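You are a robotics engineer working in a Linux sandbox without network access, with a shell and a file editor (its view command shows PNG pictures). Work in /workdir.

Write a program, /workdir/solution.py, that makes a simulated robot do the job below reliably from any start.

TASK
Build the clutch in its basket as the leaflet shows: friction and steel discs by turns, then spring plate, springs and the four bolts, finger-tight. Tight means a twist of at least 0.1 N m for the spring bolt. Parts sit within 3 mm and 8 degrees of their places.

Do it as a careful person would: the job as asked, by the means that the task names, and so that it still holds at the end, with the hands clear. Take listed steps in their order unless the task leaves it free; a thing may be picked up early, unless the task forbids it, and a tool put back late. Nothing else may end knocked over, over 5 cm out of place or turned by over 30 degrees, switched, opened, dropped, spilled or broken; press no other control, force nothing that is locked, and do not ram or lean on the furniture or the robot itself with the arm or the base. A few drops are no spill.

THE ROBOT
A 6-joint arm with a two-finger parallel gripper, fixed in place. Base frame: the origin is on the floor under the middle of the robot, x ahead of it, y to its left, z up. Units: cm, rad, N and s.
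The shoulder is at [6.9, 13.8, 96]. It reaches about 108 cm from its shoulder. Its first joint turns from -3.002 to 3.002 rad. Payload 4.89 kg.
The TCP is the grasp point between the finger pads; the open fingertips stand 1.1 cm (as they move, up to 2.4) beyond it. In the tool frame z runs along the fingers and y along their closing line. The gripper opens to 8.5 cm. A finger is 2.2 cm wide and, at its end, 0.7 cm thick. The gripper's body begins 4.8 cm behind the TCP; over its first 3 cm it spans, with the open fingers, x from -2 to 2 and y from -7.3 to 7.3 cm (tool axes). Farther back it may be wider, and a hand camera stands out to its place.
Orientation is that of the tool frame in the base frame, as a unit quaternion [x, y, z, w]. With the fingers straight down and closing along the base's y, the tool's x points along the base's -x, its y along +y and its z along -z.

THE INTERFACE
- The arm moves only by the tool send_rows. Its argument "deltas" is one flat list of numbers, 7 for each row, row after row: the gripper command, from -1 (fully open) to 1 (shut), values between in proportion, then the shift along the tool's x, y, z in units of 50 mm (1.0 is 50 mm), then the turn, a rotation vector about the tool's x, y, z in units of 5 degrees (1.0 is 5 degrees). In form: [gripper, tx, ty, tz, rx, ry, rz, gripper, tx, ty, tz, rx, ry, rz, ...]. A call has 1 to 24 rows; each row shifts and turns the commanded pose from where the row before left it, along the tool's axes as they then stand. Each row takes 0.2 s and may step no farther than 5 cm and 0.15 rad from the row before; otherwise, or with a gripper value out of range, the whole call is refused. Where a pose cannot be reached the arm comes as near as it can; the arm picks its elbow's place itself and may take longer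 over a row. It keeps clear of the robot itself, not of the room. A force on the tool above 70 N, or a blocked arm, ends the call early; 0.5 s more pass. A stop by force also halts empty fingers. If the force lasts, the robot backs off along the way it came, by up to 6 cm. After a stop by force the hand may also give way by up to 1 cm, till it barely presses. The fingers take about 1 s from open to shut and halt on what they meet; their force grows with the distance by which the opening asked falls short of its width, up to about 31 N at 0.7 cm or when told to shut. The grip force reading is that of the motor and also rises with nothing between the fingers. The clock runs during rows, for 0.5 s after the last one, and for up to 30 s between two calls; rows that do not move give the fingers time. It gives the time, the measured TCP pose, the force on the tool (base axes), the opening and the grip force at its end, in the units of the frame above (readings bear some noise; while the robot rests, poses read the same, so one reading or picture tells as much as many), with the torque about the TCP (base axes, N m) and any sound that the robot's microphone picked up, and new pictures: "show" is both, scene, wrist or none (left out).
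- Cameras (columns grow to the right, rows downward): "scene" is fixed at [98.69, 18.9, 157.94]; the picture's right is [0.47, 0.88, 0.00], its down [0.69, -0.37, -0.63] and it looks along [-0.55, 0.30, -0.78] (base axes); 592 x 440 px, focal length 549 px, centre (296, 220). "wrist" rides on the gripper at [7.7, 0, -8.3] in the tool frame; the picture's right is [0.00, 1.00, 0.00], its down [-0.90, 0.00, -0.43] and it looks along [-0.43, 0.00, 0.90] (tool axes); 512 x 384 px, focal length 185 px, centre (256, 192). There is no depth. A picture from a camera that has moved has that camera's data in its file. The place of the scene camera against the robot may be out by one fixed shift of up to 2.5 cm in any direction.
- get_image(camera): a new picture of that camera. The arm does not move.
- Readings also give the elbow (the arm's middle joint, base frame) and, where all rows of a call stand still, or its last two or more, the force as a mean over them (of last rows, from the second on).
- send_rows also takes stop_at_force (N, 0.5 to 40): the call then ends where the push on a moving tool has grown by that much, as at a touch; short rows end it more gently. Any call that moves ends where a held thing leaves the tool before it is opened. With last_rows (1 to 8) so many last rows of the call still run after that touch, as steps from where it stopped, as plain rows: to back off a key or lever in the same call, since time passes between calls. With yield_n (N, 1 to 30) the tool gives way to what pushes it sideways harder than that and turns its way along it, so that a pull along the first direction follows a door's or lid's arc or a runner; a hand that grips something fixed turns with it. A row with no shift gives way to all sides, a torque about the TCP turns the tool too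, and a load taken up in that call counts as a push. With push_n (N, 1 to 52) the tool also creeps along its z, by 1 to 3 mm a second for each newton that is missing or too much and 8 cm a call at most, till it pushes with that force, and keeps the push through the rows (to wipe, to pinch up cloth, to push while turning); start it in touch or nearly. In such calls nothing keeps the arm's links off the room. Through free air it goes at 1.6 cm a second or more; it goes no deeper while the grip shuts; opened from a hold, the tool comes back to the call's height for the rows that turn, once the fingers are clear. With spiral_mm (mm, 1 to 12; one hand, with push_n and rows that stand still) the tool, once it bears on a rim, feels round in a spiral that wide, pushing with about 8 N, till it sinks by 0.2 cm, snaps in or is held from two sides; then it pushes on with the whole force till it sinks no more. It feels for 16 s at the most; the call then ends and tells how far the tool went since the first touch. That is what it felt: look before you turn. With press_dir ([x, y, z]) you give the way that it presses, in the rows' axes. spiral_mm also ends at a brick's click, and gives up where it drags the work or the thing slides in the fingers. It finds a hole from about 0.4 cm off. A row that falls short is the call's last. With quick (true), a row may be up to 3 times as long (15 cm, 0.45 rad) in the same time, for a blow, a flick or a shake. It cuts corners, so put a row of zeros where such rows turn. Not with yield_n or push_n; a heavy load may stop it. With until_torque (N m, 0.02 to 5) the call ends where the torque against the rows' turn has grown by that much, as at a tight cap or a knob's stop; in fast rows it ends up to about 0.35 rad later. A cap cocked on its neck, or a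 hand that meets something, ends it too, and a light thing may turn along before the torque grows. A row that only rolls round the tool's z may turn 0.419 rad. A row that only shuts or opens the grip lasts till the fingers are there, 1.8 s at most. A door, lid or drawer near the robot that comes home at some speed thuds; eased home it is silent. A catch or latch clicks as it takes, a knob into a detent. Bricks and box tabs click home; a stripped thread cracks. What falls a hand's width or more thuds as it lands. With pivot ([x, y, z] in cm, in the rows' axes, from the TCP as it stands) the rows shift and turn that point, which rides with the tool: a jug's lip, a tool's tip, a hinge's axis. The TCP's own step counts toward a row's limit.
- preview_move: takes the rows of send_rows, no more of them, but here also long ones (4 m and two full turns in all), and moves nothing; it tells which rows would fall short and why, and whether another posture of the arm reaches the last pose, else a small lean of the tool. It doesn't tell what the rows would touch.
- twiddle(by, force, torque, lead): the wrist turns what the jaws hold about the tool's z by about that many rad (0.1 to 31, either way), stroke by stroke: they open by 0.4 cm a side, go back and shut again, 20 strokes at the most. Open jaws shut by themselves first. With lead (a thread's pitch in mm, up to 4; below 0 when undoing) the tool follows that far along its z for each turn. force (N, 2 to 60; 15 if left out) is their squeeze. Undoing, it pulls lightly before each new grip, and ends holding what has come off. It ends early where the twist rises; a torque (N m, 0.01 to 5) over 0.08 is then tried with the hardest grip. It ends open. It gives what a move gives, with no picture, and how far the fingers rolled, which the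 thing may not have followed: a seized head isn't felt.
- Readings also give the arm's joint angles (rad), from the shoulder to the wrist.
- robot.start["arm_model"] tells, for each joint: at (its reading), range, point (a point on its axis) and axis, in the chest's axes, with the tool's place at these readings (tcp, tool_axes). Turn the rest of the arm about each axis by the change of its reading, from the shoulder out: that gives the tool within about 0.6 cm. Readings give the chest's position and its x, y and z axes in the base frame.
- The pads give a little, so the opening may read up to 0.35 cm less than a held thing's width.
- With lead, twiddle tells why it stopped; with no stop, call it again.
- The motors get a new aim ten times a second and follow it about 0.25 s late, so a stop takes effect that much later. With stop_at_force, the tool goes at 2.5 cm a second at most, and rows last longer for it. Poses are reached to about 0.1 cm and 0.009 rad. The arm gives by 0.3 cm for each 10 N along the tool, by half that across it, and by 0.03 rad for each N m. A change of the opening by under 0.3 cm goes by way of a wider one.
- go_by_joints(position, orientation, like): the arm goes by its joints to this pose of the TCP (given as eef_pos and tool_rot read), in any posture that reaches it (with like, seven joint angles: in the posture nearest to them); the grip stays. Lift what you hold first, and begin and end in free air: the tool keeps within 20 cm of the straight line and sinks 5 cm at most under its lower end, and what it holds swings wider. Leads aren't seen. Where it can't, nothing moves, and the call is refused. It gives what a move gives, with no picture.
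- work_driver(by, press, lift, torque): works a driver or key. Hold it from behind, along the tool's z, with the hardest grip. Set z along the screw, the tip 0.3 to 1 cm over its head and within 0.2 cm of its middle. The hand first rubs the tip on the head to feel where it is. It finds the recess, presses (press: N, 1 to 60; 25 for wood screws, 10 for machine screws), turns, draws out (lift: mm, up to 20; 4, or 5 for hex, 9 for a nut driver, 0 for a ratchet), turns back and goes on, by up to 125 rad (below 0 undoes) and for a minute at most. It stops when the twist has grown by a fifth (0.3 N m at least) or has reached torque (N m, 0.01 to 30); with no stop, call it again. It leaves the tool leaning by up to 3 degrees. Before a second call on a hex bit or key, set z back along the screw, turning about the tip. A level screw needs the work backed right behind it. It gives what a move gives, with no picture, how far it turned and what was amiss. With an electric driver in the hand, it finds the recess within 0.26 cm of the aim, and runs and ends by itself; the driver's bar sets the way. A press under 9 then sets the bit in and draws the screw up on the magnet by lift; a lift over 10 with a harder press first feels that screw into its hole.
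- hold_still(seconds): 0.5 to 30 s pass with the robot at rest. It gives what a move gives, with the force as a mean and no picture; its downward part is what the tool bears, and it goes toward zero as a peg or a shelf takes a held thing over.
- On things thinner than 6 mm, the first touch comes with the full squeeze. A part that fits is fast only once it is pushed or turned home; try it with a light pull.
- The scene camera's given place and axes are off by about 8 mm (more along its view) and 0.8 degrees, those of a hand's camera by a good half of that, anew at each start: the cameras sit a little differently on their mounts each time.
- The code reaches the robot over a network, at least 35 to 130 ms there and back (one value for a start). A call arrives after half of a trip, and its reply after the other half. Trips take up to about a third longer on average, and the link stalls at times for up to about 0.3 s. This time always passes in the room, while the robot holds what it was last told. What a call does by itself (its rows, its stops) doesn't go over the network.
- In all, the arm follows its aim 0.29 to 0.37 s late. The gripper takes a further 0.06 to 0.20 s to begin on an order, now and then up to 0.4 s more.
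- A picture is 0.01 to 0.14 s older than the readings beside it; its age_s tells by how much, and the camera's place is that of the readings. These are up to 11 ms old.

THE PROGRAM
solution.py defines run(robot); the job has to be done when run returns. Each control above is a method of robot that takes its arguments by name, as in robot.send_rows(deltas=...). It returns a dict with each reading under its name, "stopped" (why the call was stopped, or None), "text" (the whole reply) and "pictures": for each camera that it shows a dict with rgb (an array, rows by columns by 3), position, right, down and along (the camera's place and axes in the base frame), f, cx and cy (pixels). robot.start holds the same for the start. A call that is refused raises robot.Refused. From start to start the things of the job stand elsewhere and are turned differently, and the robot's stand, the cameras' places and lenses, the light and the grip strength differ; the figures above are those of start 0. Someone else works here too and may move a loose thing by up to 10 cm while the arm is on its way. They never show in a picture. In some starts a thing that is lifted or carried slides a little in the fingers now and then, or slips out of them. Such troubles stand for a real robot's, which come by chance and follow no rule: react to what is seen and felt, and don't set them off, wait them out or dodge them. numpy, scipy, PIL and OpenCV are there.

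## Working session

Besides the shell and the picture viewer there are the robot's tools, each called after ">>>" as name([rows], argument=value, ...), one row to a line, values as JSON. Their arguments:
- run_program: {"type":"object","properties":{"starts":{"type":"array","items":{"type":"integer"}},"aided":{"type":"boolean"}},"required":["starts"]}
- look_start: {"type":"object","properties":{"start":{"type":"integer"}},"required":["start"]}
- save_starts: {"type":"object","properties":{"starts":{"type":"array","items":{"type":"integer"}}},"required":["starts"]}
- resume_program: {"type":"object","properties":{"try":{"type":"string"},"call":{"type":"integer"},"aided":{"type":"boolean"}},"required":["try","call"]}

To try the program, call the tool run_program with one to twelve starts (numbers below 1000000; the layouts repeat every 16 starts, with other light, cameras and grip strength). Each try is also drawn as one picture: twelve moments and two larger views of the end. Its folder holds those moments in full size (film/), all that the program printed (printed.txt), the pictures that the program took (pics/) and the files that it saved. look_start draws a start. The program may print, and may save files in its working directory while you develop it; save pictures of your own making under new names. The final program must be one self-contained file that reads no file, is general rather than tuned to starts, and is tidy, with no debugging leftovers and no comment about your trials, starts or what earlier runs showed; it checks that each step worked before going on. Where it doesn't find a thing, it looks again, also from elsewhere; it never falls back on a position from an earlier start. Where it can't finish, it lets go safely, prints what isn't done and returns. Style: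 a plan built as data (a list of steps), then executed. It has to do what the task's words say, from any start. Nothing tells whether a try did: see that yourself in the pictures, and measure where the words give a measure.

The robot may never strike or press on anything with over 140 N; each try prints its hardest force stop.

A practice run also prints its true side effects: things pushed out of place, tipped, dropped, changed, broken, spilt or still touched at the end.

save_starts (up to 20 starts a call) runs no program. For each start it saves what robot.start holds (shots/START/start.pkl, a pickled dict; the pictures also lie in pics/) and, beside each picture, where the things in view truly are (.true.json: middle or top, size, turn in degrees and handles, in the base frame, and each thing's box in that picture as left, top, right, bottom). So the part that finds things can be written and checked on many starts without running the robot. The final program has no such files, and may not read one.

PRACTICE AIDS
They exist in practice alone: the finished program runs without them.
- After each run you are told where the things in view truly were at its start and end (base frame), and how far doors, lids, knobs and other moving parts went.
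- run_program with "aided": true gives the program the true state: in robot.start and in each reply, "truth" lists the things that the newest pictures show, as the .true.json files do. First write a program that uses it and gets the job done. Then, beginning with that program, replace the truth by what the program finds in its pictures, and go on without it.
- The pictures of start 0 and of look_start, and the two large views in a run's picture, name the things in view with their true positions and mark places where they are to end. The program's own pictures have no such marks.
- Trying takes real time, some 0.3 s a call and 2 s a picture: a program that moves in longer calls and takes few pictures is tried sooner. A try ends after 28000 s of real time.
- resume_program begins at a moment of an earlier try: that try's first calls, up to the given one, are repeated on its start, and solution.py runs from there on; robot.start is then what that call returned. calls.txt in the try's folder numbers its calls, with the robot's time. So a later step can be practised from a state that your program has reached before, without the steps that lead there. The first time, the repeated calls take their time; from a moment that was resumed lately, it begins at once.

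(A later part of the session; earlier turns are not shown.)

```bash
cd /workdir && cat src/35_basket.py src/40_small.py src/45_flat.py src/50_scene.py
```

```text
# ---------------------------------------------------------------- the basket (origin: on the bench under its axis)

RAIL_TOP, BASE_TOP, FLOOR, HUB_TOP, WALL_TOP, POST_TOP = 1.4, 1.95, 3.4, 5.2, 5.6, 8.2
POSTS = 2.6 * heading(PI / 4 + np.arange(4) * PI / 2)
OUTLINES["posts"] = Outline(*[circle(radius, repeated(12, [0]), POST_TOP, radius < 0.4, post[:2])
                              for post in POSTS for radius in (0.31, 0.5)], bright=True)
OUTLINES["basket"] = Outline(circle(3.27, repeated(48, [0]), HUB_TOP, hole=True),
                             (OUTLINES["posts"].points, OUTLINES["posts"].normals), bright=True)


def log_grey(rgb):
    return np.log(np.maximum(rgb.mean(-1), 0) + 6.0)


def post_scores(view, grid, z):
    """How much each cell looks like the top of a post: a bright ring round a dark hole."""
    rgb, seen = grid.rectify(view, z)
    grey = cv2.GaussianBlur(log_grey(rgb), (0, 0), 0.05 / grid.step)
    pad = int(0.5 / grid.step) + 1
    padded = np.pad(grey, pad, "edge")
    corners = np.rint(heading(np.arange(12) * PI / 6)[:, :2] * 0.41 / grid.step).astype(int) + pad
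    rises = [np.clip(padded[y:y + grid.n, x:x + grid.n] - grey, -0.2, 0.4) for x, y in corners]
    return seen * np.sort(rises, 0)[:8].mean(0) / 0.4


def spot_basket(views, near, half, bench):
    """The likeliest pose of the four posts, as (score, pose)."""
    grid = Grid(near, half + 3, 0.1)
    score = sum(cv2.dilate(np.maximum(post_scores(view, grid, bench + POST_TOP), 0), np.ones((3, 3))) for view in views)
    best, size = (-1.0, None), grid.n - 60
    for yaw in np.arange(0, PI / 2, 0.04):
        corners = np.rint(level([0, 0, 0], yaw)(POSTS)[:, :2] / grid.step).astype(int) + 30
        four = np.sqrt([score[y:y + size, x:x + size] for x, y in corners]).mean(0) ** 2 / len(views)
        row, column = np.unravel_index(four.argmax(), four.shape)
        if four[row, column] > best[0]:
            best = float(four[row, column]), level(grid.point(column + 30, row + 30, bench), yaw)
    return best


def fit_basket(views, pose):
    """The basket's pose, with its x axis on a slot, and the share of its edges that were met."""
    pose, share = fit_outline(views, OUTLINES["basket"], pose, (0.3, 0.3, 0.1, 1e-5, 1e-5, 0.1), (2, 1.5, 1.2, 1))
    slot = pose.yaw + harmonic(views, pose.raised(WALL_TOP), 6, [5.55], lambda rgb: -log_grey(rgb))
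    return min((pose, pose.spun(PI / 2)), key=lambda p: abs(wrap(p.yaw - slot, PI / 3))), share


def grey_gains(views, basket):
    """Gains of red, green and blue that make the basket's bare metal grey."""
    points = basket(np.multiply.outer([1.5, 2.5, 3.5, 4.5], heading(np.arange(36) * PI / 18)) + FLOOR * UP)
    colours = np.vstack([v.sample(v.rgb, v.project(points))[v.sees(v.project(points))] for v in views])
    return np.median(colours[:, 1:2] / np.maximum(colours, 1), 0).astype(np.float32)


# ---------------------------------------------------------------- springs and bolts, by their coloured silhouettes

# Solids of revolution about each part's z axis: (inner radius, outer radius, bottom, top).
SHAPES = {
    "friction": [(DISC_BORE, 5.6, -0.3, 0.0)],
    "steel": [(TOOTH_RADIUS, DISC_RADIUS, -0.2, 0.0)],
    "plate": [(0.0, DISC_RADIUS, -0.5, 0.0), (0.0, 1.1, 0.0, 1.6)],
    "spring": [(0.0, 0.825, -1.25, 1.25)],
    "bolt": [(0.0, 0.25, -1.2, 0.0), (0.0, 0.95, 0.0, 0.2), (0.0, 0.67, 0.2, 1.1)],
}
RIM = heading(np.arange(20) * PI / 10)


def tint(view, kind):
    """Above zero where the picture has the colour of springs or of bolts."""
    rgb = cv2.GaussianBlur(view.rgb, (0, 0), 0.5) + 6.0
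    red, yellow = chroma(rgb)
    if kind == "spring":
        core = red - yellow - 0.42
        glare = np.minimum.reduce([red - 0.13, red - 2.2 * yellow - 0.02, (rgb[..., 0] - 185) / 200])
        return np.where(cv2.dilate(core, np.ones((15, 15))) > 0.1, np.maximum(core, glare), core)
    core = cv2.morphologyEx((yellow - red > 0.3).astype(np.uint8), cv2.MORPH_OPEN, np.ones((2, 2), np.uint8))
    apart = cv2.distanceTransform(1 - core, cv2.DIST_L2, 3)
    behind = ((apart > 3) & (view.free > 0)).astype(np.float32) + 1e-4

    def over_background(image):
        return image - cv2.GaussianBlur(image * behind, (0, 0), 2.5) / cv2.GaussianBlur(behind, (0, 0), 2.5)

    grey = rgb.mean(2)
    glint = np.minimum(over_background(grey) - 60, grey - 170) / 150
    fringe = np.maximum(over_background(yellow - np.maximum(red - 0.3, 0)) - 0.28, glint)
    return np.where(core > 0, np.maximum(fringe, 0.1), np.minimum(fringe, 0.2 * (3.5 - apart)))


def rims(kind):
    return [np.vstack([outer * RIM + z * UP for z in heights]) for _, outer, *heights in SHAPES[kind]]


def hulls(view, pieces, pose):
    """The convex outline of each piece in the picture."""
    corners = [view.project(pose(piece)) for piece in pieces]
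    return [c[cv2.convexHull(c.astype(np.float32), returnPoints=False)[:, 0]] for c in corners]


def beyond(outlines, pixels):
    """How many pixels outside the outlines each pixel lies; below zero inside."""
    distances = []
    for corners in outlines:
        normals = unit(np.roll(corners, -1, 0) - corners)[:, ::-1] * [1, -1]
        distances.append((pixels @ normals.T - np.sum(normals * corners, 1)).max(1))
    return np.min(distances, 0)


def silhouette(view, kind, pose, margin=0):
    mask = np.zeros(view.free.shape, np.uint8)
    for corners in hulls(view, rims(kind), pose):
        cv2.fillConvexPoly(mask, np.rint(np.clip(corners, -2000, 2000) * 16).astype(np.int32), 1, shift=4)
    return cv2.dilate(mask, np.ones((2 * margin + 1,) * 2, np.uint8)) > 0


class Blots:
    """The patches of one part's colour in a picture, with their outer borders."""

    def __init__(self, view, kind, hidden=None):
        self.view, self.kind, self.hidden = view, kind, hidden
        self.free = view.free.copy()
        fine = cv2.resize(tint(view, kind), None, fx=3, fy=3, interpolation=cv2.INTER_LINEAR) > 0
        fine = cv2.morphologyEx(fine.astype(np.uint8), cv2.MORPH_CLOSE, np.ones((7, 7), np.uint8))
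        borders = [b for b in cv2.findContours(fine, cv2.RETR_EXTERNAL, cv2.CHAIN_APPROX_NONE)[0]
                   if cv2.contourArea(b) > 60]
        self.mask = cv2.drawContours(np.zeros_like(fine), borders, -1, 1, -1)[1::3, 1::3] * self.free
        self.borders = np.vstack([np.full((1, 2), -9.0)] + [(b[::4, 0] - 1) / 3 for b in borders])

    def scale(self, point):
        return self.view.f / max((point - self.view.pose.p) @ self.view.pose.axis, 1.0)

    def strike(self, pose, sought=None):
        """Takes a part that is accounted for out of the picture, except where the sought part is in front of it."""
        covered = silhouette(self.view, self.kind, pose, 2)
        if sought and self.scale(sought.p) > self.scale(pose.p):
            covered &= ~(silhouette(self.view, self.kind, sought, 2) & ~silhouette(self.view, self.kind, pose))
        self.mask[covered], self.free[covered] = 0, 0

    def border_near(self, pose, reach):
        pixels = self.borders[self.view.sample(self.free, self.borders[None], cv2.INTER_NEAREST)[0] > 0]
        pixels = pixels[beyond(hulls(self.view, rims(self.kind), pose), pixels) < reach * self.scale(pose.p)]
        if self.hidden and len(pixels):
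            rays, eye = self.view.rays(pixels), self.view.pose.p
            pixels = pixels[~self.hidden(self.view, eye + rays * (rays @ (pose.p - eye) - 0.3)[:, None])]
        return pixels

    def middles(self):
        depth = cv2.distanceTransform(self.mask, cv2.DIST_L2, 3)
        depth = cv2.GaussianBlur(depth, (0, 0), 1.0)
        return np.argwhere((depth > 1.5) & (depth >= cv2.dilate(depth, np.ones((7, 7)))))[:, ::-1].astype(float)

    def overlap(self, pose):
        """Areas in square cm: the part's silhouette in view, its coloured share, and colour just outside it."""
        inside, around = (silhouette(self.view, self.kind, pose, m) & (self.free > 0) for m in (0, 3))
        counts = [inside.sum(), self.mask[inside].sum(), self.mask[around & ~inside].sum()]
        return np.array(counts, float) / self.scale(pose.p) ** 2


def fit_blots(blots, pose, spread=(1, 1, 1, 1, 1, 1e-5), reaches=(0.7, 0.3), on_level=False):
    """Refines a spring's or bolt's pose; `spread` is its doubt along and about its own axes. Also rates the fit."""
    spread, prior, pieces = np.array(spread, float), pose, rims(blots[0].kind)
    for reach in reaches:
        seen = [(b.view, b.border_near(pose, reach), b.scale(pose.p)) for b in blots]
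        seen = [entry for entry in seen if len(entry[1]) >= 6]
        if not seen:
            return pose, 0.0
        offset = prior.inv() @ pose
        so_far = np.r_[offset.p, rotvec_of(offset.R)] / spread

        def shifted(x):
            trial = pose @ Pose().nudged(x * spread)
            return trial.at_height(prior.p[2]) if on_level else trial

        def residuals(x):
            trial = shifted(x)
            misses = [beyond(hulls(view, pieces, trial), pixels) for view, pixels, _ in seen]
            return np.concatenate(misses + [np.tile(0.15 * (so_far + x), 16)])

        x = solve(residuals, 6, 3.0 * reach, 12)
        closeness = np.exp(-0.5 * residuals(x)[:-96] ** 2).mean()
        pose = shifted(x)
    whole, coloured, spilt = sum(b.overlap(pose) for b in blots)
    return pose, closeness * coloured / (whole + spilt + 1e-6)


def along_axis(point, axis):
    return Pose(point, turn(swing(UP, unit(axis))))


def fit_afresh(blots, point):
    """The best fit near a point, whichever way the part lies."""
    kind = blots[0].kind
    ring = heading(np.arange(6) * PI / 6) if kind == "spring" else heading(np.arange(8) * PI / 4) - 0.35 * UP
    axes = [UP, *ring] + [-UP] * (kind == "bolt")
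    nearest = sorted(blots, key=lambda b: -b.overlap(Pose(point))[1] * b.scale(point))[:3]
    trials = [fit_blots(nearest, along_axis(point, axis), reaches=(0.8,)) for axis in axes]
    best = sorted(trials, key=lambda trial: -trial[1])[:2]
    pose, rating = max((fit_blots(blots, pose) for pose, _ in best), key=lambda trial: trial[1])
    return along_axis(pose.p, -pose.axis if kind == "spring" and pose.axis[2] < 0 else pose.axis), rating


def find_small(views, kind, heights, allowed, known=(), hidden=None):
    """Every spring or bolt that two or more views agree on, as (pose, rating)."""
    blots, found = [Blots(view, kind, hidden) for view in views], []
    for pose in known:
        for b in blots:
            b.strike(pose)
    tried = []
    for _ in range(8):
        rays = [b.view.on_plane(b.middles(), z) for b in blots for z in heights]
        points = np.vstack(rays)
        points = points[allowed(points)]
        for point in tried:
            points = points[np.linalg.norm(points - point, axis=1) > 1.2]
        if not len(points):
            break
        votes = 0.0
        for b in blots:
            pixels = b.view.project(points)[None]
            colour = b.view.sample(cv2.GaussianBlur(b.mask.astype(np.float32), (0, 0), 2.0), pixels)[0]
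            votes = votes + (b.view.sample(b.free, pixels, cv2.INTER_NEAREST)[0] > 0) * (1.6 * colour - 0.6)
        if votes.max() < 1.15:
            break
        tried.append(points[votes.argmax()])
        pose, rating = fit_afresh(blots, tried[-1])
        if rating > 0.3 and heights[0] - 0.6 < pose.p[2] < heights[-1] + 0.6 and allowed(pose.p):
            found.append((pose, rating))
            for b in blots:
                b.strike(pose)
    return found


# ---------------------------------------------------------------- the spring plate, the boards and the holder

HOLE_RADIUS = 0.6
OUTLINES["plate"] = Outline(circle(DISC_RADIUS, repeated(48, [0])),
                            *[circle(HOLE_RADIUS, repeated(12, [0]), 0.0, True, post[:2]) for post in POSTS])
BOARD, HOLDER = (14.5, 14.5, 0.0, 0.6), (8.8, 5.0, 0.0, 1.9)
SLOT_OFFSET, RAIL_OFFSET = 7.2, 2.8
HOLDER_PLACES = (-6.9, -2.3, 2.3, 6.9)


def mosaic(views, grid, z, feature):
    """A feature of the colours, laid on the plane at height z and averaged over the views."""
    total, count = 0.0, 1e-3
    for view in views:
        rgb, seen = grid.rectify(view, z, cv2.GaussianBlur(view.rgb, (0, 0), 0.8))
        weight = seen * np.maximum(-unit(grid.points(z) - view.pose.p)[..., 2], 0) ** 4
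        total, count = total + weight * feature(sum(chroma(rgb)) / 2), count + weight
    return (total / count).astype(np.float32)


def correlate(image, grid, *terms):
    """At each cell, a weighted sum of the image's means over sets of offsets."""
    size = int(max(np.abs(offsets[:, :2]).max() for _, offsets in terms) / grid.step) + 1
    kernel = np.zeros((2 * size + 1,) * 2, np.float32)
    for weight, offsets in terms:
        cells = np.rint(offsets[:, :2] / grid.step).astype(int) + size
        np.add.at(kernel, (cells[:, 1], cells[:, 0]), weight / len(offsets))
    return cv2.filter2D(image, -1, kernel, borderType=cv2.BORDER_CONSTANT)


def plate_scores(views, grid, z):
    grey = mosaic(views, grid, z, lambda warmth: np.exp(-((warmth + 0.05) / 0.11) ** 2))
    inside = np.multiply.outer([1.5, 3.4, 3.8, 4.4], heading(repeated(36, [0]))).reshape(-1, 3)
    return correlate(grey, grid, (1, inside), (-1, 6.2 * heading(repeated(48, [0]))))


def fit_plate(views, pose, spread=(0.5, 0.5, 0.4, 0.15, 0.15), known=False, hidden=None):
    """The plate's pose, with its holes where the basket has its posts, and the share of its edges that were met."""
    if not known:
        pose, _ = fit_outline(views, OUTLINES["plain"], pose, (*spread, 1e-5), (10, 7, 5, 3), hidden)
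        pose = pose.spun(harmonic(views, pose, 4, [2.4, 2.8], lambda a, b: log_grey(a + b)))
    return fit_outline(views, OUTLINES["plate"], pose, (*spread, 0.1), (4, 3, 2, 1.5), hidden)


def fit_box(views, box, pose):
    outline = Outline(rectangle(box[0], box[1], box[3]))
    return fit_outline(views, outline, pose, (0.5, 0.5, 1e-5, 1e-5, 1e-5, 0.05), (5, 3, 2))[0]


def find_boxes(views, grid, bench, box, count):
    """The poses of wooden slabs of this size on the bench."""
    wood = mosaic(views, grid, bench + box[3], lambda warmth: np.clip(warmth / 0.2, -1, 0.5))
    points, normals = rectangle(box[0], box[1], spacing=grid.step)
    yaws = np.arange(0, PI / 2 if box[0] == box[1] else PI, 0.5 / box[0])
    scores = np.array([correlate(wood, grid, (1, spun(points - 0.6 * normals)), (-1, spun(points + 0.6 * normals)))
                       for spun in (level([0, 0, 0], yaw) for yaw in yaws)])
    found = []
    for score, point in peaks(scores.max(0), grid, bench, 0.6, 1.5 * box[1], count):
        column, row = np.rint(grid.cell(point)).astype(int)
        pose = fit_box(views, box, level(point, yaws[scores[:, row, column].argmax()]))
        TRACE('box', box, round(score, 2), pose.p.round(2), round(math.degrees(pose.yaw), 1))  # DEV
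        found.append(pose)
    return found


# ---------------------------------------------------------------- what stands on the bench

class Solid:
    """A ring (inner and outer radius) or a box (half sizes) between two heights in its own frame."""

    def __init__(self, pose, a, b, bottom, top, box=False):
        self.pose, self.a, self.b, self.bottom, self.top, self.box = pose, a, b, bottom, top, box

    def gaps(self, points):
        """How far each point lies outside; below zero inside."""
        x, y, z = np.moveaxis((points - self.pose.p) @ self.pose.R, -1, 0)
        sides = [np.maximum(self.bottom - z, z - self.top)]
        if self.box:
            sides += [np.abs(x) - self.a, np.abs(y) - self.b]
        else:
            radius = np.hypot(x, y)
            sides.append(np.maximum(self.a - radius, radius - self.b) if self.a else radius - self.b)
        sides = np.array(sides)
        return np.linalg.norm(np.maximum(sides, 0), axis=0) + np.minimum(sides.max(0), 0)


class Part:
    def __init__(self, kind, pose):
        self.kind, self.pose = kind, pose

    def solids(self):
        return [Solid(self.pose, *shape) for shape in SHAPES[self.kind]]

    def points(self):
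        """Points on its edges, in its own frame."""
        return np.vstack([radius * heading(repeated(int(8 + 8 * radius), [0])) + z * UP
                          for inner, outer, *heights in SHAPES[self.kind]
                          for radius in np.arange(outer, max(inner, 0.1), -1.1) for z in heights])


class Scene:
    """The bench as last seen. Its frame stands under the basket's axis, with y away from the robot."""

    def __init__(self, basket, shoulder):
        self.frame = basket if basket.R[:, 1] @ (basket.p - shoulder) > 0 else basket.spun(PI)
        self.z = basket.p[2]
        self.boards, self.holders, self.loose, self.fitted = [], [], [], []

    def aligned(self, pose, period):
        """The pose, turned by whole periods to face as the scene's frame does."""
        return level(pose.p, self.frame.yaw + wrap(pose.yaw - self.frame.yaw, period))

    def slots(self):
        return [board @ Pose([x, y, RAIL_TOP]) for board in self.boards
                for x in (-SLOT_OFFSET, SLOT_OFFSET) for y in (-SLOT_OFFSET, SLOT_OFFSET)]

    def holes(self):
        return [holder @ Pose([x, -2.6, HOLDER[3]]) for holder in self.holders for x in HOLDER_PLACES]

    def clearings(self):
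        """Level spots for a small part, between rails that keep it from rolling away."""
        return [board @ Pose([x, y, BOARD[3]]) for board in self.boards
                for x in (-SLOT_OFFSET, 0, SLOT_OFFSET) for y in (-10, -5, 0, 5)]

    def loose_of(self, kind):
        return [part for part in self.loose if part.kind == kind]

    def fitted_at(self, kind, post):
        return [part for part in self.fitted if part.kind == kind and norm((part.pose.p - post)[:2]) < 1]

    def span(self):
        """How far the work reaches to the left and to the right of the basket."""
        ends = [self.frame.inv()(board.p)[0] + side * BOARD[0] for board in self.boards for side in (-1, 1)]
        return min(ends + [-40.0]), max(ends + [40.0])

    def contains(self, points):
        x, y, _ = self.frame.inv()(points).T
        left, right = self.span()
        return (x > left - 1) & (x < right + 8) & (y > -32) & (y < 14)

    def basket_solids(self):
        rings = [(0, 6.6, BASE_TOP, FLOOR), (5.35, 5.75, FLOOR, WALL_TOP), (3.27, 3.9, FLOOR, HUB_TOP), (0, 0.9, FLOOR, 4.4)]
        return ([Solid(self.frame, 7.5, 7.5, 0, BASE_TOP, box=True)] + [Solid(self.frame, *ring) for ring in rings]
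                + [Solid(self.frame @ Pose(post), 0, 0.5, FLOOR, POST_TOP) for post in POSTS])

    def fixtures(self):
        solids = [Solid(self.frame, 200, 200, -20, 0, box=True)] + self.basket_solids()
        for board in self.boards:
            solids.append(Solid(board, *BOARD, box=True))
            solids += [Solid(board @ Pose([x + dx, 0, 0]), 0.35, 14.0, 0, RAIL_TOP, box=True)
                       for x in (-SLOT_OFFSET, SLOT_OFFSET) for dx in (-RAIL_OFFSET, RAIL_OFFSET)]
        for holder in self.holders:
            solids.append(Solid(holder, *HOLDER, box=True))
            solids += [Solid(holder @ Pose([x, 2.4, 0]), 0, 0.45, 0, 2.8) for x in HOLDER_PLACES]
        return solids + [solid for part in self.fitted for solid in part.solids()]

    def solids(self, skip=None):
        return self.fixtures() + [solid for part in self.loose if part is not skip for solid in part.solids()]

    def fence(self):
        """Walls that keep the hand over the work, clear of the leaflet behind it and of what stands beside it."""
        left, right = self.span()
        back = self.frame @ Pose([0, 13.0, 0], turn([-PI / 2 - 0.45, 0, 0]))
        return [Solid(back, 30, 32, 0, 8, box=True),
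                Solid(self.frame @ Pose([left - 27, 10, 0]), 20, 40, -20, 100, box=True),
                Solid(self.frame @ Pose([right + 40, 10, 0]), 20, 40, -20, 100, box=True)]

    def hider(self, skip, near, radius=12.0):
        """A test of whether the things near a place hide points from a view."""
        solids = [solid for solid in self.solids(skip)[1:] if solid.gaps(near) < radius]

        def hidden(view, points):
            path = points + np.multiply.outer(np.arange(0.4, 7, 0.35), unit(view.pose.p - points))
            close = [solid for solid in solids if solid.gaps(path[::4]).min() < 1.0]
            return np.any([np.zeros(len(points))] + [(solid.gaps(path) < 0.03).any(0) for solid in close], 0)

        return hidden


def crowding(points, radii, solids, wanted=0.6):
    """The least gap between spheres and solids, and a cost for the gaps that are narrower than wanted."""
    gaps = np.array([(solid.gaps(points) - radii).min() for solid in solids])
    return gaps.min(), float(np.sum(np.maximum(1 - gaps / wanted, 0) ** 2))
```

```bash
cd /workdir && cat src/55_stock.py src/60_survey.py src/70_plan.py
```

```text
# ---------------------------------------------------------------- finding the loose parts

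STOCK = {"friction": 4, "steel": 3, "plate": 1, "spring": 4, "bolt": 4}
DISCS, SMALL = ("friction", "steel"), ("spring", "bolt")
RESTS = {"spring": (0.0, PI / 2, PI), "bolt": (0.0, 1.05, 1.92, PI)}


def blots_of(scene, views, part, in_hand=False):
    """The pictures' patches of a small part's colour, without those of the other known parts."""
    blots = [Blots(view, part.kind, None if in_hand else scene.hider(part, part.pose.p)) for view in views]
    for other in scene.loose + scene.fitted:
        if other is not part and other.kind == part.kind:
            for b in blots:
                b.strike(other.pose, part.pose)
    return blots


def supported(scene, kind, pose):
    """A small part's pose, set onto what it seems to stand on."""
    solids = scene.fixtures() + [solid for part in scene.loose if part.kind not in SMALL for solid in part.solids()]
    solids, rises, found = [solid for solid in solids if solid.gaps(pose.p) < 3], np.arange(-0.4, 0.41, 0.02), []
    for rim in map(pose, rims(kind)):
        feet = rim[rim[:, 2] < rim[:, 2].min() + 0.03]
        points = 0.75 * feet + 0.25 * feet.mean(0) + rises[:, None, None] * UP
        sunk = np.any([np.zeros(len(rises))] + [(solid.gaps(points) < 0).any(1) for solid in solids], 0)
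        if sunk[0] and not sunk[-1]:
            found.append(rises[sunk][-1] + 0.01)
    return pose.raised(max(found, default=0.0))


def at_rest(scene, kind, pose):
    """The pose, set exactly to the way such a part rests where it nearly is so."""
    if kind in SMALL:
        tilt = min(RESTS[kind], key=lambda rest: abs(rest - pose.tilt))
        if abs(tilt - pose.tilt) > 0.33:
            return pose
        tilt = 0.0 if kind == "spring" and tilt == PI else tilt
        return supported(scene, kind, level(pose.p, bearing(pose.axis)).pitched(tilt))
    for floor in (RAIL_TOP, BOARD[3], 0.0):
        z = scene.z + floor + THICKNESS[kind]
        if pose.tilt < 0.05 and abs(pose.p[2] - z) < (0.2 if kind in DISCS else 0.1):
            return level(pose.p, pose.yaw).at_height(z)
    return pose


def refit(scene, views, part):
    """A loose part's pose from close pictures, and whether the last of them shows it there."""
    kind, fixed = part.kind, [1e-5] * 6
    if kind in SMALL:
        blots = blots_of(scene, views, part)
        pose, share = fit_blots(blots, part.pose)
        if share < 0.65 or part.pose.tilt > 0.3:
            pose, share = max((pose, share + 0.02), fit_afresh(blots, pose.p), key=lambda fit: fit[1])
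        LOG('  free', round(math.degrees(pose.tilt), 1), (at_rest(scene, kind, pose).p - pose.p).round(2)[2], round(share, 2))  # DEV
        pose = at_rest(scene, kind, pose)
        pose = fit_blots(blots, pose, (1, 1, 1, *fixed[:3]), (0.3,), on_level=True)[0]
        last = fit_blots(blots[-1:], pose, fixed, (0.3,))[1] + 0.2
    else:
        hidden = scene.hider(part, part.pose.p)
        pose, share = fit_flat(views, kind, part.pose, (0.5, 0.5, 0.2, 0.05, 0.05), hidden=hidden)
        last = fit_outline(views[-1:], OUTLINES[kind], pose, fixed, (1.5,), hidden)[1] + 0.1
        pose = at_rest(scene, kind, pose)
    LOG('  refit', kind, (pose.p - part.pose.p).round(2), 'tilt', round(math.degrees(part.pose.tilt)), round(math.degrees(pose.tilt), 1), 'share', round(share, 2), round(last, 2))  # DEV
    return pose, min(share, last) > 0.42


def fit_flat(views, kind, pose, spread, known=False, hidden=None):
    if kind == "plate":
        return fit_plate(views, pose, spread, known, hidden)
    return fit_disc(views, kind, pose, spread, known, hidden)


def flat_leads(scene, views, kind, heights):
    """Places where the pictures suggest a disc or the plate, best first."""
    grid, leads = Grid(scene.frame([0, -8, 0]), 50, 0.33), []
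    points = grid.points(0)
    allowed = scene.contains(points.reshape(-1, 3)).reshape(grid.n, grid.n)
    off_axis = np.linalg.norm((points - scene.frame.p)[..., :2], axis=2)
    for height in heights:
        z = scene.z + height
        if kind == "plate":
            score = plate_scores(views, grid, z)
        else:
            score = np.sort([ring_scores(view, grid, z)[kind] for view in views], 0)[-3:].mean(0)
        leads += peaks(score * allowed * (off_axis > 8 * (height < WALL_TOP)), grid, z, 0.25, 3, STOCK[kind] + 2)
    return [point for _, point in sorted(leads, key=lambda lead: -lead[0])]


def find_flat(scene, views, kind, wanted):
    """Adds up to so many discs or plates of one kind to the scene."""
    found = []
    for heights in ([2.0 if kind == "plate" else 1.65], [0.5, 2.8, 4.2, 5.9, 7.2, 8.5]):
        for point in flat_leads(scene, views, kind, heights)[:10] if len(found) < wanted else []:
            if len(found) == wanted or any(norm(point - part.pose.p) < 2.5 for part in found):
                continue
            near = sorted(views, key=lambda view: norm(view.pose.p - point))[:5]
            pose, share = fit_flat(near, kind, level(point), (0.6, 0.6, 0.5, 0.2, 0.2), hidden=scene.hider(None, point))
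            TRACE('flat', kind, point.round(1), pose.p.round(2), round(math.degrees(pose.tilt)), round(share, 2))  # DEV
            taken = [part.pose.p for part in found + scene.fitted if part.kind == kind]
            if share > (0.3 if kind == "plate" else 0.5) and all(norm(pose.p - p) > 0.6 for p in taken):
                found.append(Part(kind, at_rest(scene, kind, pose)))
    scene.loose += found


def take_stock(scene, views):
    """Finds all loose parts anew."""
    scene.loose = []
    for kind in ("plate", *DISCS, *SMALL):
        fitted = [part.pose for part in scene.fitted if part.kind == kind]
        wanted = STOCK[kind] - len(fitted)
        if wanted and kind in SMALL:
            heights = scene.z + np.arange(0.7, 10.0 if scene.fitted else 4.3, 0.3)
            found = find_small(views, kind, heights, scene.contains, fitted, scene.hider(None, scene.frame.p, 60))
            found.sort(key=lambda fit: -fit[1])
            TRACE('small', kind, [(p.p.round(1), round(math.degrees(p.tilt)), round(q, 2)) for p, q in found])  # DEV
            scene.loose += [Part(kind, at_rest(scene, kind, pose)) for pose, _ in found[:wanted]]
        elif wanted:
            find_flat(scene, views, kind, wanted)


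# ---------------------------------------------------------------- finding the work

def layout(discs, shoulder):
    """A frame between the two stocks of discs, with x towards the steel ones and y away from the robot."""
    friction, steel = (np.mean([pose.p for k, pose in discs if k == kind], 0) for kind in ("friction", "steel"))
    frame = level((friction + steel) / 2, bearing(steel - friction))
    return frame if frame.R[:, 1] @ (frame.p - shoulder) > 0 else frame.spun(PI)


def glance(arm, frame, x, y, height, yaw=0.0, lean=0.0):
    """A hand picture of a point of the frame's plane; at yaw 0 the camera is on the robot's side."""
    goal = arm.viewpoint(frame([x, y, 0]), frame.p[2] + height, frame.yaw - PI / 2 + yaw, lean)
    arm.go(*arm.route(goal, frame.p[2] + 12.5), rest=2, show="wrist")
    return arm.picture()


def find_stock(arm):
    """A first hand picture of the discs, with the discs in it."""
    shoulder, view = arm.reach.shoulder, arm.picture("scene")
    z = shoulder[2] - 20
    discs = first_sight(view, Grid(view.on_plane(view.centre, z), 70, 0.3), z)
    frames = [layout(discs, shoulder)] if len({kind for kind, _ in discs}) == 2 else []
    frames += [level(shoulder + 60 * heading(angle) - 20 * UP, angle - PI / 2) for angle in (0.0, 0.5, 1.0, -0.5, -1.0)]
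    for frame in frames:
        view = glance(arm, frame, 0, 0, 25, 0, 0.1)
        discs = first_sight(view, Grid(frame.p, 55, 0.3), frame.p[2])
        if len(discs) >= 4 and len({kind for kind, _ in discs}) == 2:
            return view, discs
    raise Trouble("the discs are not to be seen")


# Where the hand camera looks first: x, y, height, yaw and lean in the frame between the discs.
SURVEY = [(-12, 0, 13.5, -1.3, 0.5), (0, 7, 12.5, -1.5, 0.0), (-6, -11, 13.5, -0.3, 0.0), (8, -12, 13.5, 0.4, 0.0),
          (0, 7, 12.5, 1.4, 0.0), (14, 0, 12.5, 0.7, -0.3), (27, 6, 14.5, 0.0, 0.0)]


def survey(arm):
    """Calibrates the hand camera and finds the basket, the furniture and the discs. Gives the scene and the pictures."""
    first, discs = find_stock(arm)
    frame = layout(discs, arm.reach.shoulder)
    views = [first] + [glance(arm, frame, *place) for place in SURVEY]
    arm.fix, height, discs = calibrate(views, discs)
    bench = height - RAIL_TOP
    for yaw in (0.0, -1.0, 1.0):
        near = sorted(views, key=lambda view: norm(view.pose.p - frame([0, 9, 20])))[:4]
        basket, share = fit_basket(views, spot_basket(near, frame([0, 5, 0]), 16, bench)[1])
        LOG('basket', basket.p.round(2), round(math.degrees(basket.yaw), 2), round(share, 2), 'bench', round(bench, 2), 'fix', arm.fix.p.round(2))  # DEV
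        if share > 0.45:
            break
        views.append(glance(arm, frame, 0, 7, 14, yaw))
    else:
        raise Trouble("the basket is not to be seen")
    arm.gains = grey_gains(near, basket)
    for view in views:
        view.rgb = view.rgb * arm.gains
    scene = Scene(basket, arm.reach.shoulder)
    grid = Grid(frame.p, 50, 0.4)
    scene.boards = [scene.aligned(pose, PI / 2) for pose in find_boxes(views, grid, scene.z, BOARD, 2)]
    scene.holders = [scene.aligned(pose, PI) for pose in find_boxes(views, grid, scene.z, HOLDER, 1)]
    scene.loose = [Part(kind, pose) for kind, pose in discs]
    return scene, views


# ---------------------------------------------------------------- choosing grips and places

class Grip:
    """A way to hold a part: the tool's pose in the part's frame. Only a `true` grip is fit for the basket."""

    def __init__(self, point, axes, width, beyond, cost=0.0, true=False, play=0.7, squeeze=OPEN):
        self.pose = Pose(point + axes[:, 2] * (beyond - tip_reach(width)), axes)
        self.width, self.opening, self.cost, self.true, self.squeeze = width, width + play, cost, true, squeeze


def disc_grips(kind):
    """Across the ring, at a tab or between tabs or teeth, so that the fingers can pass between the posts."""
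    holds = [(0.0, 4.45, 1.42)] if kind == "steel" else [(0.0, 4.97, 1.95), (PI / 6, 4.57, 1.22)]
    for (angle, radius, width), skew, lean, side, deep in itertools.product(
            holds, (0, -0.06, 0.06), (0, -0.35, 0.35), (-1, 1), (True, False)):
        if deep or not lean:
            yield Grip(radius * heading(angle + skew) - THICKNESS[kind] * UP,
                       fingers_down(angle + skew + side * PI / 2, lean), width, 0.35 if deep else 0.02,
                       10 * abs(skew) + 4 * (not deep), not lean, 0.7, 0.6 if deep else 0.3)


def plate_grips():
    """By the knob; leaning fingers reach farther."""
    for yaw, lean in itertools.product(np.arange(4) * PI / 8, (0, -0.25, 0.25, -0.5, 0.5, -0.75, 0.75, -0.95, 0.95)):
        axes = fingers_down(yaw, lean)
        point = (0.3 + 1.1 * abs(math.sin(lean))) * UP + 0.7 * axes[:, 2] * [1, 1, 0]
        yield Grip(point, axes, 2.2, 0.0, abs(lean), not yaw and not lean, 1.0)


def side_grips(height, width, pitches):
    """Across a round part, with the fingers pointing along its axis or at an angle to it."""
    for pitch, yaw, aside, beyond in itertools.product(pitches, (0, PI), (0, -0.55, 0.55), (0.55, 0.3)):
        axes = turn([0, pitch, 0]) @ fingers_down(yaw)
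        yield Grip(height * UP + aside * axes[:, 0], axes, width, beyond, abs(aside) + 3 * (0.55 - beyond))


def spring_grips():
    for height in (0.0, 0.5):
        yield Grip(height * UP, fingers_down(0), 1.65, 0.0, 2 * height, True, 0.9)
    yield from side_grips(0.15, 1.65, -np.radians([20, 35, 45, 55, 70, 90]))
    for yaw in (0, PI):
        yield Grip(np.zeros(3), turn([PI / 2, 0, 0]) @ fingers_down(yaw), 2.5, 0.3, 3.0, play=0.6)


def bolt_grips():
    yield Grip(0.35 * UP, fingers_down(0), 1.33, 0.0, 0.0, True, 0.8)
    yield from side_grips(0.1, 1.9, -np.radians([15, 30, 45, 60, 75, 90, 105, 120, 135, 150, 180]))


GRIPS = {"friction": list(disc_grips("friction")), "steel": list(disc_grips("steel")), "plate": list(plate_grips()),
         "spring": list(spring_grips()), "bolt": list(bolt_grips())}


def symmetries(part):
    """The poses that are the same to this part."""
    if part.kind not in SMALL:
        return [part.pose.spun(angle) for angle in np.arange(0, 2 * PI - 0.01, PITCH[part.kind])]
    axes = [part.pose.axis] + [-part.pose.axis] * (part.kind == "spring" and part.pose.tilt > 1.0)
    poses = [level(part.pose.p, bearing(axis)).pitched(math.acos(np.clip(axis[2], -1, 1))) for axis in axes]
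    return [pose.spun(angle) for pose in poses for angle in np.arange(24) * PI / 12]


class Goal:
    """Where a part may be let go. The cost stands for the work that is still to do from there."""

    def __init__(self, pose, cost, use):
        self.pose, self.cost, self.use = pose, cost, use


def lowest(kind, pose):
    """How far a part's lowest point lies below its origin."""
    return -min((rim @ pose.R.T)[:, 2].min() for rim in rims(kind))


def basket_goals(scene, kind):
    """The next place in the basket, at a height where the hand must still be clear."""
    if kind in SMALL:
        post = next(p for p in scene.frame(POSTS) if not scene.fitted_at(kind, p))
        place, step = level(post + (POST_TOP + {"spring": -1.25, "bolt": 0.8}[kind]) * UP, scene.frame.yaw), PI / 12
    else:
        place, step = scene.frame.raised(WALL_TOP + (0.3 if kind == "plate" else 1.0)), PITCH[kind]
    return [Goal(place.spun(angle), 0.0, "basket") for angle in np.arange(0, 2 * PI - 0.01, step)]


def free_spots(arm, scene, part, spots, room):
    """The spots that no other part is near and that the hand can reach from straight above, nearest first."""
    others = [solid for other in scene.loose if other is not part for solid in other.solids()]
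    footprint = np.vstack([np.zeros((1, 3))] + [share * room * RIM for share in (0.4, 0.7, 1.0)])
    column = np.vstack([footprint + z * UP for z in np.arange(-1, 3.1, 0.4)])
    spots = [spot for spot in spots if all(solid.gaps(spot.p + column).min() > 0.3 for solid in others)
             and arm.reach.solve(Pose(spot.p + 6 * UP, fingers_down(0)))[0] > 6]
    return sorted(spots, key=lambda spot: norm(spot.p - part.pose.p) + norm(spot.p - scene.frame.p))


def rest_goals(arm, scene, part):
    """Places to put a part down, to get it out of the way or to take it again in a better grip."""
    kind, goals = part.kind, []
    if kind not in SMALL:
        for rank, slot in enumerate(free_spots(arm, scene, part, scene.slots(), 6.0)):
            if norm(slot.p - part.pose.p) > 2:
                goals += [Goal(slot.raised(THICKNESS[kind]).spun(angle), 10 + 0.3 * rank, "rest")
                          for angle in np.arange(12) * PI / 6]
        return goals
    yaws = np.arange(12) * PI / 6
    if kind == "bolt":
        for rank, hole in enumerate(free_spots(arm, scene, part, scene.holes(), 1.2)[:2]):
            goals += [Goal(hole.raised(0.65).spun(yaw), 10 + 0.3 * rank, "hole") for yaw in yaws]
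    attitudes = [(0, 10), (-0.2, 11), (0.2, 11), (PI / 2, 25)] if kind == "spring" else [(0.95, 20), (2.0, 30), (2.25, 31)]
    for rank, spot in enumerate(free_spots(arm, scene, part, scene.clearings(), 3.0)[:5]):
        for (tilt, cost), yaw in itertools.product(attitudes, yaws):
            pose = spot.spun(yaw).pitched(tilt)
            goals.append(Goal(pose.raised(lowest(kind, pose)), cost + 0.1 * rank, "rest"))
    return goals


def lying_on(scene, part):
    """The loose parts that a lift of this one would disturb."""
    points = part.pose(part.points())
    swept = np.vstack([points + rise * UP for rise in np.arange(0.3, 3.0, 0.25)])
    return [other for other in scene.loose if other is not part and norm(other.pose.p - part.pose.p) < 13
            and (other.kind in SMALL or part.kind not in SMALL or other.pose.p[2] > part.pose.p[2])
            and not (part.kind == "plate" and other.kind in DISCS and other.pose.p[2] < part.pose.p[2])
            and (part.kind not in SMALL or other.kind not in SMALL)
            and min(solid.gaps(swept).min() for solid in other.solids()) < (0.1 if part.kind not in SMALL else -0.1)]


class Move:
    """One part's way from where it lies (`start`, one of its symmetries) to a goal, in one grip."""

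    def __init__(self, part, start, grip, goal, cost, blockers):
        self.part, self.start, self.grip, self.goal, self.cost, self.blockers = part, start, grip, goal, cost, blockers

    @property
    def tool(self):
        return self.start @ self.grip.pose


class Planner:
    """Weighs grips and goals for one part by the room and the reach that they leave the hand."""

    def __init__(self, arm, scene, part):
        self.arm, self.scene, self.part = arm, scene, part
        self.fixed = scene.fixtures() + scene.fence()
        self.others = [other for other in scene.loose if other is not part]

    def awkwardness(self, tool):
        lean = math.acos(np.clip(-tool.axis[2], -1, 1))
        if lean > 1.15 or abs(tool.R[2, 1]) > 0.55:
            return math.inf
        return lean ** 2 + 4 * tool.R[2, 1] ** 2 + 0.25 * (1 + tool.R[:, 0] @ self.scene.frame.R[:, 1])

    def hindrance(self, tool, opening):
        """What the hand's room costs at a pose, and the loose parts that are in its way."""
        if not (self.arm.reach.allows(tool) and self.arm.reach.allows(tool.raised(2.5), 0.0)):
            return math.inf, []
        points, radii = self.arm.body(tool, opening)
        gap, cost = crowding(points, radii, self.fixed)
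        if gap < -0.01:
            return math.inf, []
        blockers = []
        for other in self.others:
            if np.linalg.norm(points - other.pose.p, axis=1).min() < 15:
                gap, more = crowding(points, radii, other.solids())
                if gap < (-0.2 if other.kind in SMALL else 0.0):
                    blockers.append(other)
                cost += 16 if other in blockers else 2 * more
        return cost, blockers

    def cheapest(self, options, opening, bound=math.inf):
        """Of (cost, tool pose, item), the item that is best in all, as (cost, item, blockers)."""
        best = bound, None, []
        rated = [(cost + self.awkwardness(tool), tool, item) for cost, tool, item in options]
        for base, tool, item in sorted(rated, key=lambda option: option[0]):
            if base >= best[0]:
                break
            cost, blockers = self.hindrance(tool, opening)
            if base + cost < best[0]:
                best = base + cost, item, blockers
        return best

    def move(self, goals):
        """The cheapest way to one of the goals, or None."""
        starts, best = symmetries(self.part), None
        for grip in sorted(GRIPS[self.part.kind], key=lambda g: g.cost + 10 * (not g.true)):
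            bound = (best.cost if best else math.inf) - grip.cost
            usable = [goal for goal in goals if goal.cost < bound and (grip.true or goal.use != "basket")]
            if not usable:
                continue
            picks = [(0.0, start @ grip.pose, start) for start in starts]
            pick, start, blockers = self.cheapest(picks, grip.opening, bound - min(goal.cost for goal in usable))
            if start:
                places = [(goal.cost, goal.pose @ grip.pose, goal) for goal in usable]
                place, goal, more = self.cheapest(places, grip.opening, bound - pick)
                if goal:
                    blockers = lying_on(self.scene, self.part) + blockers + more
                    best = Move(self.part, start, grip, goal, grip.cost + pick + place, blockers)
        return best
```

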